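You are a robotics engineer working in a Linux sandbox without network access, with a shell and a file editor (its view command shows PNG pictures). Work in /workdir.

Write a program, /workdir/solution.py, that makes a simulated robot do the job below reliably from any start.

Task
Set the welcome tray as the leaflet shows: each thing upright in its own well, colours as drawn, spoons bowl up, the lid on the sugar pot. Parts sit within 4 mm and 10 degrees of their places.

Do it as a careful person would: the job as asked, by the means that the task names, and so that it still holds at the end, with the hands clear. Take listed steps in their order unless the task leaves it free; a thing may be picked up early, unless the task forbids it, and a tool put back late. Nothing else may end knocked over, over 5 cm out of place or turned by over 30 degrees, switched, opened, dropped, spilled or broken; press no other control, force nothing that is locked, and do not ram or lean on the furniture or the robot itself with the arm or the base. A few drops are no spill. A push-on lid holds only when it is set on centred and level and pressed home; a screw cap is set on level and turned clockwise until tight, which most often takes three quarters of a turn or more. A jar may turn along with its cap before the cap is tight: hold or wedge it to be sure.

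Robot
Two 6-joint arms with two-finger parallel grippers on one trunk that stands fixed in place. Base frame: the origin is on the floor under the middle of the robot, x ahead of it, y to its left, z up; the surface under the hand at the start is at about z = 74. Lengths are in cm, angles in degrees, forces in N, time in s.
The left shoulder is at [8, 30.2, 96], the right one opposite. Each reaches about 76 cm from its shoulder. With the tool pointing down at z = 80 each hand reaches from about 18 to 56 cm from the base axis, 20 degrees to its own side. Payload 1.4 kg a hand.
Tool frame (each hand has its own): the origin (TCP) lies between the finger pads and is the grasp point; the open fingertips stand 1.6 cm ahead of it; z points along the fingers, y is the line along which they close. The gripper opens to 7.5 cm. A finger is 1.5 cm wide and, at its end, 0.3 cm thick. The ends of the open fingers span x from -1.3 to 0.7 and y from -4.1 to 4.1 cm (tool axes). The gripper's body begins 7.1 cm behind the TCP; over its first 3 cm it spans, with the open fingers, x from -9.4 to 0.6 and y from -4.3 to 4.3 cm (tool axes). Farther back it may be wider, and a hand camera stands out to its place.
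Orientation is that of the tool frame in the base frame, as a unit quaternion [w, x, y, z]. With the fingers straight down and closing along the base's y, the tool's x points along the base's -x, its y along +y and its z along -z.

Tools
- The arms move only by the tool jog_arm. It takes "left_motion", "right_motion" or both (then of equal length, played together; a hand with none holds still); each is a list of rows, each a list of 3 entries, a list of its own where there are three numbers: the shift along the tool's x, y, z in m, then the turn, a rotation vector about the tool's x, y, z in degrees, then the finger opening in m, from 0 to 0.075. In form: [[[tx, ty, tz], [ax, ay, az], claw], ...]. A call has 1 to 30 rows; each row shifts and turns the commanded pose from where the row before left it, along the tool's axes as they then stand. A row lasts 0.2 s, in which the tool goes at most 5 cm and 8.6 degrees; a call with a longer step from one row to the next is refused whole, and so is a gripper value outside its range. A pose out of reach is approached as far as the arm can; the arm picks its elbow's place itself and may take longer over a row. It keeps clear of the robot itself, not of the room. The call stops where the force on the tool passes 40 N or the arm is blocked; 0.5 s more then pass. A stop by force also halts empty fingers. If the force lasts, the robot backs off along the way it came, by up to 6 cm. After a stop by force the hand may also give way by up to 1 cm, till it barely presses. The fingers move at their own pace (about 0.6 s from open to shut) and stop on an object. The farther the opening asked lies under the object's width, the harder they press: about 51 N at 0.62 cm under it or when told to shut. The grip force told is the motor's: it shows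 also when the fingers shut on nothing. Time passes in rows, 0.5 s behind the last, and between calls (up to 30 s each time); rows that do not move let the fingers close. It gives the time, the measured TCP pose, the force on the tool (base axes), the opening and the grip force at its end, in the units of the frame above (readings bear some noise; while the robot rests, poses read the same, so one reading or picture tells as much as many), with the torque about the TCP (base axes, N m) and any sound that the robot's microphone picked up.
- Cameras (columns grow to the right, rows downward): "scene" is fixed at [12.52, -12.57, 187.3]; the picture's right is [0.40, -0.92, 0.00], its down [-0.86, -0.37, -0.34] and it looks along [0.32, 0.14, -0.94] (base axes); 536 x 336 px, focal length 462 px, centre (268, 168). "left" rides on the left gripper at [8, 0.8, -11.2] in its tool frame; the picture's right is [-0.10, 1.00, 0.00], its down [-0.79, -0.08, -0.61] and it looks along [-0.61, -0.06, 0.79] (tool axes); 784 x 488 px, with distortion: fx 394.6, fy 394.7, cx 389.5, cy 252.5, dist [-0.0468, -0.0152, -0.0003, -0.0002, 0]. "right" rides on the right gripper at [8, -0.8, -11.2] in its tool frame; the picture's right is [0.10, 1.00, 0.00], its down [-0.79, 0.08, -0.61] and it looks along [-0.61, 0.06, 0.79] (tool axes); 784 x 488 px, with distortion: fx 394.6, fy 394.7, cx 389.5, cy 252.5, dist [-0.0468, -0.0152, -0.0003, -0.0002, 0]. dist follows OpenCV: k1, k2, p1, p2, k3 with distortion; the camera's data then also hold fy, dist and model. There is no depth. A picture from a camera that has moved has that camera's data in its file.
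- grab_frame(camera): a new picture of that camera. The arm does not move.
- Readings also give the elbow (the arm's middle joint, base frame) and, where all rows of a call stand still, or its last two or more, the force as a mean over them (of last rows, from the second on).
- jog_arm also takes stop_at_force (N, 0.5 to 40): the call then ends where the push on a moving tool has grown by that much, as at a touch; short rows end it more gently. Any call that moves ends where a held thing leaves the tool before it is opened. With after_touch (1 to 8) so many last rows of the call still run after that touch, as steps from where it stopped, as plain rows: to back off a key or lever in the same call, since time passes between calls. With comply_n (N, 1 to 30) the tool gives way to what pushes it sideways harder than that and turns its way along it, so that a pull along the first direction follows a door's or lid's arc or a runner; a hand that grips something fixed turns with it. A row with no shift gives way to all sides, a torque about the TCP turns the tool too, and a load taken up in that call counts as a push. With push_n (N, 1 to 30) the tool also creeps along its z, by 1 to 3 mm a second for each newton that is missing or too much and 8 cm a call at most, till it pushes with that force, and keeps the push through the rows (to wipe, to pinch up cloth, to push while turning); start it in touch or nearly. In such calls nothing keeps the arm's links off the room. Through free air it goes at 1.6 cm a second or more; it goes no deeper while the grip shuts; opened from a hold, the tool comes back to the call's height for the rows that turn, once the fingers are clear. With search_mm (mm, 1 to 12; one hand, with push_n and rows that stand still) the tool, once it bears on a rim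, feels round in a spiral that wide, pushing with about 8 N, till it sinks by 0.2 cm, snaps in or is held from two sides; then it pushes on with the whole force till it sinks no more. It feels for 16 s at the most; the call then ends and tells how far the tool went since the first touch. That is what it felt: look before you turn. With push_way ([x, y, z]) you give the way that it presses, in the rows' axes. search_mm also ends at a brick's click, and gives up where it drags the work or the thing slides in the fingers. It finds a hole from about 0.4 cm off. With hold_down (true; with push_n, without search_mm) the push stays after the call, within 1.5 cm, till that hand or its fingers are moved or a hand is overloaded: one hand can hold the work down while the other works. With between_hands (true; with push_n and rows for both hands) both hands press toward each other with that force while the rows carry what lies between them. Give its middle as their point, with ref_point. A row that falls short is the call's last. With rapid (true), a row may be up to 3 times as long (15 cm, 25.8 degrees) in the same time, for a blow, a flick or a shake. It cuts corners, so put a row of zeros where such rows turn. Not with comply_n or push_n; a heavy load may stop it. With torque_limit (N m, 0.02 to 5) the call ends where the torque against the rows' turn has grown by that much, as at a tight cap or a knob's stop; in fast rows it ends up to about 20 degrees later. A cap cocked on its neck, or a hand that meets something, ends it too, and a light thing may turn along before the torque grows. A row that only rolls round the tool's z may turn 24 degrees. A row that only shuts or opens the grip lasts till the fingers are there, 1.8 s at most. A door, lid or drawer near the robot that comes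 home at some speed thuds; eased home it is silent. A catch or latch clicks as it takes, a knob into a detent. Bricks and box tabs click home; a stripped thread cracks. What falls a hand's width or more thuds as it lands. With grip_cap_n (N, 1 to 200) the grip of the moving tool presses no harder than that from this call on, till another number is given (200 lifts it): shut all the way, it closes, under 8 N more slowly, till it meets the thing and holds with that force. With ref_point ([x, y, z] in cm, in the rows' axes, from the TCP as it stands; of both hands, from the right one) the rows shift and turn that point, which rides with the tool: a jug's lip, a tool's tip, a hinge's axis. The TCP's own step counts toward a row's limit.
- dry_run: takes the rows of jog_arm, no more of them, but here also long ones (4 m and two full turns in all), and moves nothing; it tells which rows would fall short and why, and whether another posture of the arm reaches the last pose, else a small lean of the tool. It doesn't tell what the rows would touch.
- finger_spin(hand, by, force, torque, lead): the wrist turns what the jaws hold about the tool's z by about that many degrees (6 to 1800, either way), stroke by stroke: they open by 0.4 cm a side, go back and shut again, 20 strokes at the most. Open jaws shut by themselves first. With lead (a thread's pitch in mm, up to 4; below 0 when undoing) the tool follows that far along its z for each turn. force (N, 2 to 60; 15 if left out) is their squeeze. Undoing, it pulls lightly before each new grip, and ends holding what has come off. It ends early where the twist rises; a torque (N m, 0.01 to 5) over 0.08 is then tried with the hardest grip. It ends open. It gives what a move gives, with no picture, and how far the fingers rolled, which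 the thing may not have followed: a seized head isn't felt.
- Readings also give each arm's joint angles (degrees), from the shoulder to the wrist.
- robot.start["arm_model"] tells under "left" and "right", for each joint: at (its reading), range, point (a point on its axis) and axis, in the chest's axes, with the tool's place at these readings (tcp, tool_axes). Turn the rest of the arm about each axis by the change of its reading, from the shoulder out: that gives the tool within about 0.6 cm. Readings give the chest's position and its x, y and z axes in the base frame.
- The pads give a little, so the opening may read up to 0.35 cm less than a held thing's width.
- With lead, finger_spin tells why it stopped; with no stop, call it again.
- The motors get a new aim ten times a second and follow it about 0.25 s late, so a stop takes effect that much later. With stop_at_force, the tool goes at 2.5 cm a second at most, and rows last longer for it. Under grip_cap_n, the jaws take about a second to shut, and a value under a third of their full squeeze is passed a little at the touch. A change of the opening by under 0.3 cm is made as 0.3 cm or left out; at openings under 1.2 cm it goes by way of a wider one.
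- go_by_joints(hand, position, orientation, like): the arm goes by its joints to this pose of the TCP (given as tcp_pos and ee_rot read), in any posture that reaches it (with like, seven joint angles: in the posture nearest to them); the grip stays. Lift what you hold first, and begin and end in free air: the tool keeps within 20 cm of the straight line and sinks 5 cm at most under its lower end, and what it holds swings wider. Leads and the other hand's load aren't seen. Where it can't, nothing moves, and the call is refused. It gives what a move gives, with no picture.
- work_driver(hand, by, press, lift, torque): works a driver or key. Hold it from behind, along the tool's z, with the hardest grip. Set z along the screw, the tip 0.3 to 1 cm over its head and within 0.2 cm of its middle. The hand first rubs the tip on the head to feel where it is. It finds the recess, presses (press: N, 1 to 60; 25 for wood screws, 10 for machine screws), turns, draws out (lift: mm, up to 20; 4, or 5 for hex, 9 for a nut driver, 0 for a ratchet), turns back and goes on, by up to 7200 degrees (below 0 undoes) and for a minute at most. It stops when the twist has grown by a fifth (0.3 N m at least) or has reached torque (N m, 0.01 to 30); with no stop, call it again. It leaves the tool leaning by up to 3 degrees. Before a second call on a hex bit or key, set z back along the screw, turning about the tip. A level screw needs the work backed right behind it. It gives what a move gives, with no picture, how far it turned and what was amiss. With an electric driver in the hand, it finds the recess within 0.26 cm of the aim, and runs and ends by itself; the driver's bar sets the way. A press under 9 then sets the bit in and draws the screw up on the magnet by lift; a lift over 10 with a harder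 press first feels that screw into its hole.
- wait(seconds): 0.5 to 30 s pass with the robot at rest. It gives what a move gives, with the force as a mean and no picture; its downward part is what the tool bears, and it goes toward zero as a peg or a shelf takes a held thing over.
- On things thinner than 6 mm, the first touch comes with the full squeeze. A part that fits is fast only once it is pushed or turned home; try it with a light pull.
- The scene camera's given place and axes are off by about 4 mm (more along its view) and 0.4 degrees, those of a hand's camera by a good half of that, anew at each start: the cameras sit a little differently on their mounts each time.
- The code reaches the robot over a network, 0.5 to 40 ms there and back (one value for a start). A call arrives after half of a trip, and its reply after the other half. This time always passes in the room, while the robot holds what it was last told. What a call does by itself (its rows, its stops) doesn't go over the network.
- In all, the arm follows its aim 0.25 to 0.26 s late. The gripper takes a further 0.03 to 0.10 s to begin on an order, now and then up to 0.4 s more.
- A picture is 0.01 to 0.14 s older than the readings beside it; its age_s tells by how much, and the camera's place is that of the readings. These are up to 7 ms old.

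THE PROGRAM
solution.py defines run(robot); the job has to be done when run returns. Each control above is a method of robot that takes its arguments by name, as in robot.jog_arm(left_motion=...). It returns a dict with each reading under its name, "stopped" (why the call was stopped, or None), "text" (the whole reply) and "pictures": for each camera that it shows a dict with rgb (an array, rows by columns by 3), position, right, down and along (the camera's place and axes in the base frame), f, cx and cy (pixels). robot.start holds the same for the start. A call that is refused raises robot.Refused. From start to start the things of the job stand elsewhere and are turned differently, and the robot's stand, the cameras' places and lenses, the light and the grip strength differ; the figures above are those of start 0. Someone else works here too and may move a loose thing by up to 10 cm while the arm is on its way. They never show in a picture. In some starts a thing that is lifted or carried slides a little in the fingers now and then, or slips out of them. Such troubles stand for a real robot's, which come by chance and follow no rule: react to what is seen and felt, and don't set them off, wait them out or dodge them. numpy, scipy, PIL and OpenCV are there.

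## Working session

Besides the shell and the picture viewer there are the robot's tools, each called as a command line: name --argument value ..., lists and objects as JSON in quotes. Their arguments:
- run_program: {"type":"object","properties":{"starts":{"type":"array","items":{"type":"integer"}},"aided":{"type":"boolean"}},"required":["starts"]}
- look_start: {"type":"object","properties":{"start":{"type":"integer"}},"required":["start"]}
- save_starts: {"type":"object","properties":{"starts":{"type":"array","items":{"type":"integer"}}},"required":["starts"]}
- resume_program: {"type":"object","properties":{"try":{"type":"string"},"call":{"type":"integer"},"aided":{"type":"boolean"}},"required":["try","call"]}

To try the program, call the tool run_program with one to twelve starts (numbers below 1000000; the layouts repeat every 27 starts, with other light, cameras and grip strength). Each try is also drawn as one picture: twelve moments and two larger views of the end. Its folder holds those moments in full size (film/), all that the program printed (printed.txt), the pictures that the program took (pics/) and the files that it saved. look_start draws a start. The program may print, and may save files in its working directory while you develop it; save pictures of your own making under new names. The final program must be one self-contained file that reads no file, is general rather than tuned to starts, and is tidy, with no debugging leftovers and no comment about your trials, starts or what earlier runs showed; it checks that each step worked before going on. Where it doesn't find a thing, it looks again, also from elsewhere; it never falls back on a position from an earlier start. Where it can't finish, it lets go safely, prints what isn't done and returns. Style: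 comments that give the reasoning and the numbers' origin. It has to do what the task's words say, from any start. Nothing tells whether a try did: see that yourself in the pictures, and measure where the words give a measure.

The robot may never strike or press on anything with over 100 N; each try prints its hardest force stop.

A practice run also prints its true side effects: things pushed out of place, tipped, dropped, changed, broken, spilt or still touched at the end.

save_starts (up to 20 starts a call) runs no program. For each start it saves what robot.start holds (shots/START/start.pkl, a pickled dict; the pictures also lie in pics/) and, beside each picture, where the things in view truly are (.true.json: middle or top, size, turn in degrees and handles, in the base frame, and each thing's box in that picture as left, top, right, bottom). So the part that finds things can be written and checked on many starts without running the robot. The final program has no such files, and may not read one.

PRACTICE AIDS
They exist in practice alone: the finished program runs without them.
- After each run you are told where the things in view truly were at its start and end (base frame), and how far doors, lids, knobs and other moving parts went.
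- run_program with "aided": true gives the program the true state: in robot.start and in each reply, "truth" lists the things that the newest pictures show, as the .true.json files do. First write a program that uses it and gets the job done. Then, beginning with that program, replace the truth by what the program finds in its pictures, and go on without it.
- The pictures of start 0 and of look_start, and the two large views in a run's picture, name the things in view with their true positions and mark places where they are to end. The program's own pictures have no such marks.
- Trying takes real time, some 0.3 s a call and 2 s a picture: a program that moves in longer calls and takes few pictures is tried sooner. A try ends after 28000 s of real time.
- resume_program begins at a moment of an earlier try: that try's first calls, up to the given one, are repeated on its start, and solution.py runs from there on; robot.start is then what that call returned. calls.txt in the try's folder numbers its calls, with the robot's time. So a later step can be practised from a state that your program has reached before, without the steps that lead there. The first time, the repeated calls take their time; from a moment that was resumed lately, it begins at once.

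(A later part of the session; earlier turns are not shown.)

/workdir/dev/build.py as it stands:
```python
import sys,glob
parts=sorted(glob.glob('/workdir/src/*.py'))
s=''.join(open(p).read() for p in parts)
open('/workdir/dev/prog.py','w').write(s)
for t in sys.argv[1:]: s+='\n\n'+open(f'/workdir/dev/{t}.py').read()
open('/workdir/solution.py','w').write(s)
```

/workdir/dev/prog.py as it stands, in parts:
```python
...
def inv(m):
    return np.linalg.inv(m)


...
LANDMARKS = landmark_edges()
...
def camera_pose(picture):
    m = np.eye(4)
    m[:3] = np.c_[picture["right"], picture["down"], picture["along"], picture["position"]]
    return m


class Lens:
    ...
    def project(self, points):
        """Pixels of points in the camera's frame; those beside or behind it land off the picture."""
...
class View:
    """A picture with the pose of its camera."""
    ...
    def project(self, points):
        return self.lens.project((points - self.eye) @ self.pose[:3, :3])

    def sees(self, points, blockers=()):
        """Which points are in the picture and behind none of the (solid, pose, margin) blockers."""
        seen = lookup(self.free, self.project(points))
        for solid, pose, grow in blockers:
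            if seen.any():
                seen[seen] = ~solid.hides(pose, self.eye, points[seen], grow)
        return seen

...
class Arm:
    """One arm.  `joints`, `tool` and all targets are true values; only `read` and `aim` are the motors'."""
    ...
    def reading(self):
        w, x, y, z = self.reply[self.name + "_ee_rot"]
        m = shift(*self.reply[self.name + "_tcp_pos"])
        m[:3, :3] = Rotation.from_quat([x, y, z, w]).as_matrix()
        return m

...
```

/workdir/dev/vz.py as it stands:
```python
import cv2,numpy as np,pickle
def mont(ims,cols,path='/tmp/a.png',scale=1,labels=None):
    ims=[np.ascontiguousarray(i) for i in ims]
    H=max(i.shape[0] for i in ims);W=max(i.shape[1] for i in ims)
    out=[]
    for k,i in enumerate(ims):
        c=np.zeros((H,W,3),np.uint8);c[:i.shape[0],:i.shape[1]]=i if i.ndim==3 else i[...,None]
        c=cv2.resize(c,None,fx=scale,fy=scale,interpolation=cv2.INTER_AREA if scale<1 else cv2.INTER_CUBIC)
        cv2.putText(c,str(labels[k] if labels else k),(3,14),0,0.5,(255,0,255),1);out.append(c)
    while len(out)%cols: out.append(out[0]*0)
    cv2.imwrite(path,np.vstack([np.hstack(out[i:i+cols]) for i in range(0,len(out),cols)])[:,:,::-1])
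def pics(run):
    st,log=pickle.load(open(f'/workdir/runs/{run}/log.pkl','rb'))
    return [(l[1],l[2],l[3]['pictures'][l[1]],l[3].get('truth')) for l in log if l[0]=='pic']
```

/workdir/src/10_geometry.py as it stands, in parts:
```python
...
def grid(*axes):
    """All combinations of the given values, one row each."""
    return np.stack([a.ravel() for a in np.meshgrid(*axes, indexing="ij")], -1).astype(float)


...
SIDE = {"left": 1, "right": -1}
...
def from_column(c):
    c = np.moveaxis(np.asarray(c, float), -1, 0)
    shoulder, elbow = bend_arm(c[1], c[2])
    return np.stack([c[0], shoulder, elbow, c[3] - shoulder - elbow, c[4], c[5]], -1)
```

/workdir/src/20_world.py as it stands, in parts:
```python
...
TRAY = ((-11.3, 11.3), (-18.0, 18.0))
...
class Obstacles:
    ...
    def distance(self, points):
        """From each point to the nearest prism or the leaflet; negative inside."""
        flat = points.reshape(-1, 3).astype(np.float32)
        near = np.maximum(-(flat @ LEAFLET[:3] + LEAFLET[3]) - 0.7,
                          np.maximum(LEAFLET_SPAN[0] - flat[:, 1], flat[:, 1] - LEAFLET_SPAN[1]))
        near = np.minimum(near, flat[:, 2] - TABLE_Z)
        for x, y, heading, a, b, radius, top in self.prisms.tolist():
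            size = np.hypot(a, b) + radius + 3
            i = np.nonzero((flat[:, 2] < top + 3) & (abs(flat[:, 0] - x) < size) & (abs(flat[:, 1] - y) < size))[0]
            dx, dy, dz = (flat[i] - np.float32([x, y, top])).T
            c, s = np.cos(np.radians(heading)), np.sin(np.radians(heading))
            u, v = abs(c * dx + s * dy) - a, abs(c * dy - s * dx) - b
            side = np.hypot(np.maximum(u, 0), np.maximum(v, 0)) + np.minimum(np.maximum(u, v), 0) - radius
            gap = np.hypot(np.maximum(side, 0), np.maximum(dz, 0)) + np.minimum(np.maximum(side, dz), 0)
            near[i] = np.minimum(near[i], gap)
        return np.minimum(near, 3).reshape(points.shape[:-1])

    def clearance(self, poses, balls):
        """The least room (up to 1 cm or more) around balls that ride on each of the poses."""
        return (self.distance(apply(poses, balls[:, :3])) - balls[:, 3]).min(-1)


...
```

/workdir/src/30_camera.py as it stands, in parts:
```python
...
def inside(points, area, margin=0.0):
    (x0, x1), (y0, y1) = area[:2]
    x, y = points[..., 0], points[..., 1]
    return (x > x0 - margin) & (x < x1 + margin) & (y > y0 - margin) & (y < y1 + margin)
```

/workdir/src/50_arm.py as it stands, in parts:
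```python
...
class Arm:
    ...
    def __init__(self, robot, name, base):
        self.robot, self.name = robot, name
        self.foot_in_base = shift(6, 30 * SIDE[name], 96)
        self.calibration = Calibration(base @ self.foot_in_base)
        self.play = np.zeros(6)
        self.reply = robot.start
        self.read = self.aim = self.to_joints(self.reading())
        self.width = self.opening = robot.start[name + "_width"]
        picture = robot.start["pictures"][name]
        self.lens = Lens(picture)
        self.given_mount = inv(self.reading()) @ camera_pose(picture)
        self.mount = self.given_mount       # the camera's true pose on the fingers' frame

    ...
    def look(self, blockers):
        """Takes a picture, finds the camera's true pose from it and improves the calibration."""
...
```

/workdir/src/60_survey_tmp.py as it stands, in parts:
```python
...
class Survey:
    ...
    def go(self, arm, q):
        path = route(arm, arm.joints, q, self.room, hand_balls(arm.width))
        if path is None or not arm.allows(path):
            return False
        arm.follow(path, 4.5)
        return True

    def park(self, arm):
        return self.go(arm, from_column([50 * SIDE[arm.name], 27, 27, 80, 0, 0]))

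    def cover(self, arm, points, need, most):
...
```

```bash
cd /workdir/dev; cat > rec.py <<'EOF'
import pickle as _pk, time as _tm
class Rec:
    """dev: logs every call"""
    def __init__(s, robot):
        s.r=robot; s.start=robot.start; s.Refused=robot.Refused; s.f=open('log.pkl','wb'); s.n=0
        s.dump(('start',{},robot.start)); s.truth=robot.start.get('truth')
    def dump(s,e):
        name,kw,r=e
        r=dict(r)
        if r.get('pictures'):
            r['pictures']={k:{**p,'rgb':cv2.imencode('.png',np.ascontiguousarray(p['rgb']),[cv2.IMWRITE_PNG_COMPRESSION,1])[1]} for k,p in r['pictures'].items()}
        _pk.dump((name,kw,r),s.f); s.f.flush()
    def note(s,name,**kw): s.dump(('note',dict(kind=name,**kw),{}))
    def __getattr__(s,name):
        f=getattr(s.r,name)
        def g(**kw):
            r=f(**kw); s.n+=1; s.dump((name,kw,r))
            if r.get('truth'): s.truth=r['truth']
            return r
        return g
EOF
cat >> vz.py <<'EOF'
def load(run):
    f=open(f'/workdir/runs/{run}/log.pkl','rb');out=[]
    while True:
        try: e=pickle.load(f)
        except Exception: break
        for p in (e[2].get('pictures') or {}).values(): p['rgb']=cv2.imdecode(p['rgb'],1)
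        out.append(e)
    return out
EOF
cat > r_survey.py <<'EOF'
def run(robot):
    robot=Rec(robot)
    import time
    t=time.process_time()
    S=Survey(robot)
    pts=grid(np.arange(-25.,12,3),np.arange(-52.,57,3),[77.])
    pts=pts[~inside(pts,TRAY,-1)]
    L,R=S.arms['left'],S.arms['right']
    np.set_printoptions(precision=2,suppress=True,linewidth=200)
    log=open('log.txt','w')
    def rep(k0):
        for n,v in S.views[k0:]:
            print(n,v.fit[0],round(v.fit[1],2),round(v.fit[2],2),v.fit[3],file=log)
    need=np.full(len(pts),2.0)
    S.park(L)
    for arm in (R,L):
        k=len(S.views)
        s=SIDE[arm.name]
        # first sightings over the tray
        for c in ([-28*s,36,24,88,0,-28*s],[-40*s,40,22,80,0,30*s]):
            ok=S.go(arm,from_column(c))
            S.views.append((arm.name,arm.look(S.blockers)))
            print('go',ok,file=log)
        mine=(pts[:,1]*s>-8)
        need[mine]=S.cover(arm,pts[mine],need[mine],9)
        S.park(arm)
        rep(k)
        print(arm.calibration.state,file=log)
    print('need',need.mean(),(need>1).mean(),len(S.views),'cpu',time.process_time()-t)
    robot.note('views',views=[(n,v.pose,v.fit) for n,v in S.views],need=need,pts=pts)
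EOF
python build.py rec r_survey; python - <<'EOF'
import pickle
st,log=pickle.load(open('/workdir/runs/006_start2/log.pkl','rb'))
for l in log[:4]:
    print(l[0],[type(x) for x in l], l[-1].keys() if isinstance(l[-1],dict) else None, l[-1].get('pictures',{}).keys() if isinstance(l[-1],dict) else None)
print(st.keys())
EOF
```

```text
move [<class 'str'>, <class 'str'>, <class 'numpy.ndarray'>, <class 'dict'>] dict_keys(['stopped', 'text', 't', 'left_tcp_pos', 'left_ee_rot', 'left_contact_force', 'left_moment', 'left_width', 'left_finger_force', 'left_joint angles', 'left_elbow', 'right_tcp_pos', 'right_ee_rot', 'right_contact_force', 'right_moment', 'right_width', 'right_finger_force', 'right_joint angles', 'right_elbow', "right joints allow a turn about the tool's z of", 'chest position', 'chest axes', 'truth', 'pictures']) dict_keys([])
move [<class 'str'>, <class 'str'>, <class 'numpy.ndarray'>, <class 'dict'>] dict_keys(['stopped', 'text', 't', 'left_tcp_pos', 'left_ee_rot', 'left_contact_force', 'left_moment', 'left_width', 'left_finger_force', 'left_joint angles', 'left_elbow', 'right_tcp_pos', 'right_ee_rot', 'right_contact_force', 'right_moment', 'right_width', 'right_finger_force', 'right_joint angles', 'right_elbow', "left joints allow a turn about the tool's z of", 'chest position', 'chest axes', 'truth', 'pictures']) dict_keys([])
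move [<class 'str'>, <class 'str'>, <class 'numpy.ndarray'>, <class 'dict'>] dict_keys(['stopped', 'text', 't', 'left_tcp_pos', 'left_ee_rot', 'left_contact_force', 'left_moment', 'left_width', 'left_finger_force', 'left_joint angles', 'left_elbow', 'right_tcp_pos', 'right_ee_rot', 'right_contact_force', 'right_moment', 'right_width', 'right_finger_force', 'right_joint angles', 'right_elbow', "right joints allow a turn about the tool's z of", 'chest position', 'chest axes', 'truth', 'pictures']) dict_keys([])
move [<class 'str'>, <class 'str'>, <class 'numpy.ndarray'>, <class 'dict'>] dict_keys(['stopped', 'text', 't', 'left_tcp_pos', 'left_ee_rot', 'left_contact_force', 'left_mean force', 'left_moment', 'left_width', 'left_finger_force', 'left_joint angles', 'left_elbow', 'right_tcp_pos', 'right_ee_rot', 'right_contact_force', 'right_mean force', 'right_moment', 'right_width', 'right_finger_force', 'right_joint angles', 'right_elbow', "left joints allow a turn about the tool's z of", 'chest position', 'chest axes', 'truth', 'pictures']) dict_keys([])
dict_keys(['stopped', 'text', 't', 'left_tcp_pos', 'left_ee_rot', 'left_contact_force', 'left_moment', 'left_width', 'left_finger_force', 'left_joint angles', 'left_elbow', 'right_tcp_pos', 'right_ee_rot', 'right_contact_force', 'right_moment', 'right_width', 'right_finger_force', 'right_joint angles', 'right_elbow', 'chest position', 'chest axes', 'truth', 'pictures', 'arm_model'])
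```

run_program --starts '[0]' --aided true

```text
start 0: the program crashed; ended at 2 s after 2 calls; force stops 0; side effects: none; picture: runs/008_start0/film.png
truly, at the start (base frame, cm): blue tea carton middle [56.5, 20.9, 78.4], turned -90.0 degrees; green tea carton middle [55.4, 39.9, 78.4], turned -62.0 degrees; yellow tea carton middle [57.5, 31.0, 78.4], turned 46.0 degrees; shortbread packet middle [50.0, 37.3, 79.0], turned 103.0 degrees; shortbread packet middle [37.7, 38.1, 79.0], turned -109.0 degrees; small milk bottle middle [49.1, 19.3, 79.8], turned 12.0 degrees; mini red jam jar middle [37.1, 30.8, 77.4], turned -89.0 degrees; mini orange jam jar middle [37.4, 21.0, 77.4], turned 172.0 degrees; mini purple jam jar middle [42.6, 31.9, 77.4], turned -2.0 degrees; gold coffee capsule middle [32.7, 39.7, 76.7], turned 13.0 degrees; teal coffee capsule middle [44.0, 38.2, 76.7], turned 156.0 degrees; gold coffee capsule middle [50.5, 29.0, 76.7], turned 73.0 degrees; teal coffee capsule middle [28.8, 25.6, 76.7], turned 153.0 degrees; blue rimmed cup middle [28.7, -0.2, 78.1], turned -80.0 degrees; coffee spoon middle [57.4, -25.2, 80.9], turned -90.0 degrees; blue rimmed cup middle [43.5, -42.6, 78.1], turned -129.0 degrees
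truly, at the end (base frame, cm): blue tea carton middle [56.5, 20.9, 78.4], turned -90.0 degrees; green tea carton middle [55.4, 39.9, 78.4], turned -62.0 degrees; yellow tea carton middle [57.5, 31.0, 78.4], turned 46.0 degrees; shortbread packet middle [50.0, 37.3, 79.0], turned 103.0 degrees; shortbread packet middle [37.7, 38.1, 79.0], turned -109.0 degrees; small milk bottle middle [49.1, 19.3, 79.8], turned 12.0 degrees; mini red jam jar middle [37.1, 30.8, 77.4], turned -89.0 degrees; mini orange jam jar middle [37.4, 21.0, 77.4], turned 172.0 degrees; mini purple jam jar middle [42.6, 31.9, 77.4], turned -2.0 degrees; gold coffee capsule middle [32.7, 39.7, 76.7], turned 13.0 degrees; teal coffee capsule middle [44.0, 38.2, 76.7], turned 156.0 degrees; gold coffee capsule middle [50.5, 29.0, 76.7], turned 73.0 degrees; teal coffee capsule middle [28.8, 25.6, 76.7], turned 153.0 degrees; blue rimmed cup middle [28.7, -0.2, 78.1], turned -80.0 degrees; coffee spoon middle [57.4, -25.2, 80.9], turned -90.0 degrees; blue rimmed cup middle [43.5, -42.6, 78.1], turned -129.0 degrees
Traceback (most recent call last):
  File "solution.py", line 826, in run
    need[mine]=S.cover(arm,pts[mine],need[mine],9)
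               ~~~~~~~^^^^^^^^^^^^^^^^^^^^^^^^^^^^
  File "solution.py", line 767, in cover
    if gain.max() < 0.012 * len(points):
       ~~~~~~~~^^
ValueError: zero-size array to reduction operation maximum which has no identity
```

```bash
cd /workdir; python - <<'EOF'
p='src/20_world.py';s=open(p).read()
s=s.replace('''"""From each point to the nearest prism or the leaflet; negative inside."""''','''"""From each point to the nearest prism or the leaflet, up to 5 cm; negative inside."""''')
s=s.replace("size = np.hypot(a, b) + radius + 3","size = np.hypot(a, b) + radius + 5").replace("(flat[:, 2] < top + 3)","(flat[:, 2] < top + 5)").replace("np.minimum(near, 3).reshape","np.minimum(near, 5).reshape").replace("(up to 1 cm or more)","(up to 2 cm or more)")
open(p,'w').write(s)
EOF
cd dev; python build.py rec r_survey
```

```text
(no output)
```

run_program --starts '[0]' --aided true

```text
start 0: the program crashed; ended at 1 s after 1 calls; force stops 0; side effects: none; picture: runs/009_start0/film.png
truly, at the start (base frame, cm): blue tea carton middle [56.5, 20.9, 78.4], turned -90.0 degrees; green tea carton middle [55.4, 39.9, 78.4], turned -62.0 degrees; yellow tea carton middle [57.5, 31.0, 78.4], turned 46.0 degrees; shortbread packet middle [50.0, 37.3, 79.0], turned 103.0 degrees; shortbread packet middle [37.7, 38.1, 79.0], turned -109.0 degrees; small milk bottle middle [49.1, 19.3, 79.8], turned 12.0 degrees; mini red jam jar middle [37.1, 30.8, 77.4], turned -89.0 degrees; mini orange jam jar middle [37.4, 21.0, 77.4], turned 172.0 degrees; mini purple jam jar middle [42.6, 31.9, 77.4], turned -2.0 degrees; gold coffee capsule middle [32.7, 39.7, 76.7], turned 13.0 degrees; teal coffee capsule middle [44.0, 38.2, 76.7], turned 156.0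 degrees; gold coffee capsule middle [50.5, 29.0, 76.7], turned 73.0 degrees; teal coffee capsule middle [28.8, 25.6, 76.7], turned 153.0 degrees; blue rimmed cup middle [28.7, -0.2, 78.1], turned -80.0 degrees; coffee spoon middle [57.4, -25.2, 80.9], turned -90.0 degrees; blue rimmed cup middle [43.5, -42.6, 78.1], turned -129.0 degrees
truly, at the end (base frame, cm): blue tea carton middle [56.5, 20.9, 78.4], turned -90.0 degrees; green tea carton middle [55.4, 39.9, 78.4], turned -62.0 degrees; yellow tea carton middle [57.5, 31.0, 78.4], turned 46.0 degrees; shortbread packet middle [50.0, 37.3, 79.0], turned 103.0 degrees; shortbread packet middle [37.7, 38.1, 79.0], turned -109.0 degrees; small milk bottle middle [49.1, 19.3, 79.8], turned 12.0 degrees; mini red jam jar middle [37.1, 30.8, 77.4], turned -89.0 degrees; mini orange jam jar middle [37.4, 21.0, 77.4], turned 172.0 degrees; mini purple jam jar middle [42.6, 31.9, 77.4], turned -2.0 degrees; gold coffee capsule middle [32.7, 39.7, 76.7], turned 13.0 degrees; teal coffee capsule middle [44.0, 38.2, 76.7], turned 156.0 degrees; gold coffee capsule middle [50.5, 29.0, 76.7], turned 73.0 degrees; teal coffee capsule middle [28.8, 25.6, 76.7], turned 153.0 degrees; blue rimmed cup middle [28.7, -0.2, 78.1], turned -80.0 degrees; coffee spoon middle [57.4, -25.2, 80.9], turned -90.0 degrees; blue rimmed cup middle [43.5, -42.6, 78.1], turned -129.0 degrees
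Traceback (most recent call last):
  File "solution.py", line 816, in run
    S.park(L)
    ~~~~~~^^^
  File "solution.py", line 748, in park
    return self.go(arm, from_column([50 * SIDE[arm.name], 27, 27, 80, 0, 0]))
           ~~~~~~~^^^^^^^^^^^^^^^^^^^^^^^^^^^^^^^^^^^^^^^^^^^^^^^^^^^^^^^^^^^
  File "solution.py", line 742, in go
    if path is None or not arm.allows(path):
                           ~~~~~~~~~~^^^^^^
  File "solution.py", line 685, in allows
    reply = self.robot.dry_run(**{self.name + "_motion": self.rows(aims, self.opening)})
  File "solution.py", line 796, in g
    r=f(**kw); s.n+=1; s.dump((name,kw,r))
Refused: 0.0751 is not a number from 0 to 0.075
```

```bash
cd /workdir/runs; cat $(ls -d 009*)/log.txt; cat 009*/calls.txt | head -40
```

```text
cat: '009*/calls.txt': No such file or directory
```

```bash
cd /workdir; sed -i 's/self.width = self.opening = robot.start\[name + "_width"\]/self.width = self.opening = min(robot.start[name + "_width"], FULLY_OPEN)/' src/50_arm.py
cd dev; python build.py rec r_survey
```

```text
(no output)
```

run_program --starts '[0]' --aided true

```text
start 0: the program ran to its end; ended at 68 s after 72 calls; force stops 0; side effects: none; picture: runs/010_start0/film.png
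truly, at the start (base frame, cm): blue tea carton middle [56.5, 20.9, 78.4], turned -90.0 degrees; green tea carton middle [55.4, 39.9, 78.4], turned -62.0 degrees; yellow tea carton middle [57.5, 31.0, 78.4], turned 46.0 degrees; shortbread packet middle [50.0, 37.3, 79.0], turned 103.0 degrees; shortbread packet middle [37.7, 38.1, 79.0], turned -109.0 degrees; small milk bottle middle [49.1, 19.3, 79.8], turned 12.0 degrees; mini red jam jar middle [37.1, 30.8, 77.4], turned -89.0 degrees; mini orange jam jar middle [37.4, 21.0, 77.4], turned 172.0 degrees; mini purple jam jar middle [42.6, 31.9, 77.4], turned -2.0 degrees; gold coffee capsule middle [32.7, 39.7, 76.7], turned 13.0 degrees; teal coffee capsule middle [44.0, 38.2, 76.7], turned 156.0 degrees; gold coffee capsule middle [50.5, 29.0, 76.7], turned 73.0 degrees; teal coffee capsule middle [28.8, 25.6, 76.7], turned 153.0 degrees; blue rimmed cup middle [28.7, -0.2, 78.1], turned -80.0 degrees; coffee spoon middle [57.4, -25.2, 80.9], turned -90.0 degrees; blue rimmed cup middle [43.5, -42.6, 78.1], turned -129.0 degrees
truly, at the end (base frame, cm): blue tea carton middle [56.5, 20.9, 78.4], turned -90.0 degrees; green tea carton middle [55.4, 39.9, 78.4], turned -62.0 degrees; yellow tea carton middle [57.5, 31.0, 78.4], turned 46.0 degrees; shortbread packet middle [50.0, 37.3, 79.0], turned 103.0 degrees; shortbread packet middle [37.7, 38.1, 79.0], turned -109.0 degrees; small milk bottle middle [49.1, 19.3, 79.8], turned 12.0 degrees; mini red jam jar middle [37.1, 30.8, 77.4], turned -89.0 degrees; mini orange jam jar middle [37.4, 21.0, 77.4], turned 172.0 degrees; mini purple jam jar middle [42.6, 31.9, 77.4], turned -2.0 degrees; gold coffee capsule middle [32.7, 39.7, 76.7], turned 13.0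 degrees; teal coffee capsule middle [44.0, 38.2, 76.7], turned 156.0 degrees; gold coffee capsule middle [50.5, 29.0, 76.7], turned 73.0 degrees; teal coffee capsule middle [28.8, 25.6, 76.7], turned 153.0 degrees; blue rimmed cup middle [28.7, -0.2, 78.1], turned -80.0 degrees; coffee spoon middle [57.4, -25.2, 80.9], turned -90.0 degrees; blue rimmed cup middle [43.5, -42.6, 78.1], turned -129.0 degrees
need 0.037549727725652404 0.007425742574257425 22 cpu 6.264816551
```

```bash
cd /workdir/runs; cat $(ls -d 010*)/log.txt; cat 010*/calls.txt | cut -c1-100 | head -10
```

```text
go True
go True
right 514 0.92 4.37 [-0.55  0.75 -0.02 -0.16 -0.91 -0.86]
right 450 0.94 0.84 [ 0.03 -0.18 -0.03 -0.25  0.1  -0.01]
right 527 0.88 0.9 [-0.04 -0.18 -0.12  0.43 -0.69  0.04]
right 517 0.87 0.44 [-0.04  0.02  0.01  0.21  0.02 -0.1 ]
right 133 0.94 0.36 [ 0.08  0.    0.03  0.26  0.02 -0.04]
right 155 0.86 0.3 [ 0.04 -0.    0.03 -0.03 -0.14 -0.24]
right 69 0.83 0.35 [-0.05  0.19 -0.08  0.25  0.11  0.14]
right 440 0.91 0.42 [ 0.12 -0.03  0.09 -0.26  0.07 -0.11]
right 39 0.85 0.24 [-0.01  0.07 -0.02  0.07  0.04  0.05]
right 378 0.85 0.31 [ 0.12 -0.03 -0.01 -0.07 -0.03  0.01]
right 255 0.93 0.24 [ 0.03  0.14 -0.01  0.01  0.18  0.03]
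[-0.06  0.08  0.19 -0.95 -0.07  0.91 -0.    0.06  0.05  0.24  0.19 -0.   -0.1   0.01  0.   -0.03 -0.1  -0.05 -0.35  0.29 -0.26  0.04 -0.96  0.04  0.15  0.15 -0.4  -0.01  0.04 -0.   -0.    0.    0.
  0.    0.    0.  ]
go True
go True
left 497 0.89 4.37 [ 0.36  0.64  0.31  2.55  2.1  -1.79]
left 450 0.93 0.84 [-0.05  0.4   0.03  0.19  0.26  0.15]
left 65 0.77 0.84 [-0.31 -0.32 -0.22 -0.67  0.36 -0.08]
left 82 0.41 0.58 [ 0.  0.  0. -0.  0.  0.]
left 77 0.7 0.5 [ 0.17 -0.03  0.02  0.26 -0.09 -0.16]
left 161 0.8 0.41 [ 0.1   0.06  0.13  0.02 -0.2   0.08]
left 24 0.6 0.5 [ 0.13  0.08  0.04  0.1  -0.01  0.03]
left 462 0.92 0.41 [ 0.01  0.24 -0.07 -0.09 -0.19  0.09]
left 43 0.55 0.4 [-0.01 -0.22 -0.   -0.07  0.2  -0.02]
left 462 0.9 0.27 [ 0.03  0.05  0.03  0.01 -0.17 -0.02]
left 14 0.34 0.43 [ 0.  0.  0. -0. -0.  0.]
[ 0.28  0.05  0.67  2.77  1.47  2.04  0.    0.02  0.07  0.12  0.09 -0.   -0.09 -0.05  0.06 -0.08 -0.05 -0.06  1.06 -0.42 -0.19 -0.38 -0.35  0.08  0.14 -0.07 -0.34  0.11 -0.25  0.03  0.    0.    0.
  0.   -0.    0.  ]
1 1.1 s dry_run
2 3.0 s jog_arm
3 3.1 s dry_run
4 4.2 s jog_arm
5 4.3 s grab_frame
6 6.0 s dry_run
7 8.5 s jog_arm
8 8.6 s grab_frame
9 8.9 s dry_run
10 11.2 s jog_arm
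```

```bash
cd /workdir/dev; cat > sv.py <<'EOF'
from prog import *
import vz,pickle,sys
def views(run):
    log=vz.load(run); st=log[0][2]
    V=[e for e in log if e[0]=='note' and e[1]['kind']=='views'][0][1]['views']
    P=[e for e in log if e[0]=='grab_frame']
    out=[]
    for (n,pose,fit),e in zip(V,P):
        p=e[2]['pictures'][n]
        a=Arm.__new__(Arm); a.name=n; a.reply=st
        mount=inv(a.reading())@camera_pose(st['pictures'][n])
        v=View(p,pose,mount,7.5); v.name=n; v.truth=e[2].get('truth'); v.fit=fit; v.mount=mount; v.given=camera_pose(p)
        out.append(v)
    return st,out
if __name__=='__main__':
    st,V=views(sys.argv[1]); ims=[]
    for v in V:
        im=v.rgb.copy()
        for u in v.project(LANDMARKS[:,:3])[v.sees(LANDMARKS[:,:3])]: cv2.circle(im,tuple(int(x) for x in u),1,(255,255,0),-1)
        ims.append(im)
    vz.mont(ims,4,scale=0.5)
EOF
python sv.py 010_start0
```

```text
(no output)
```

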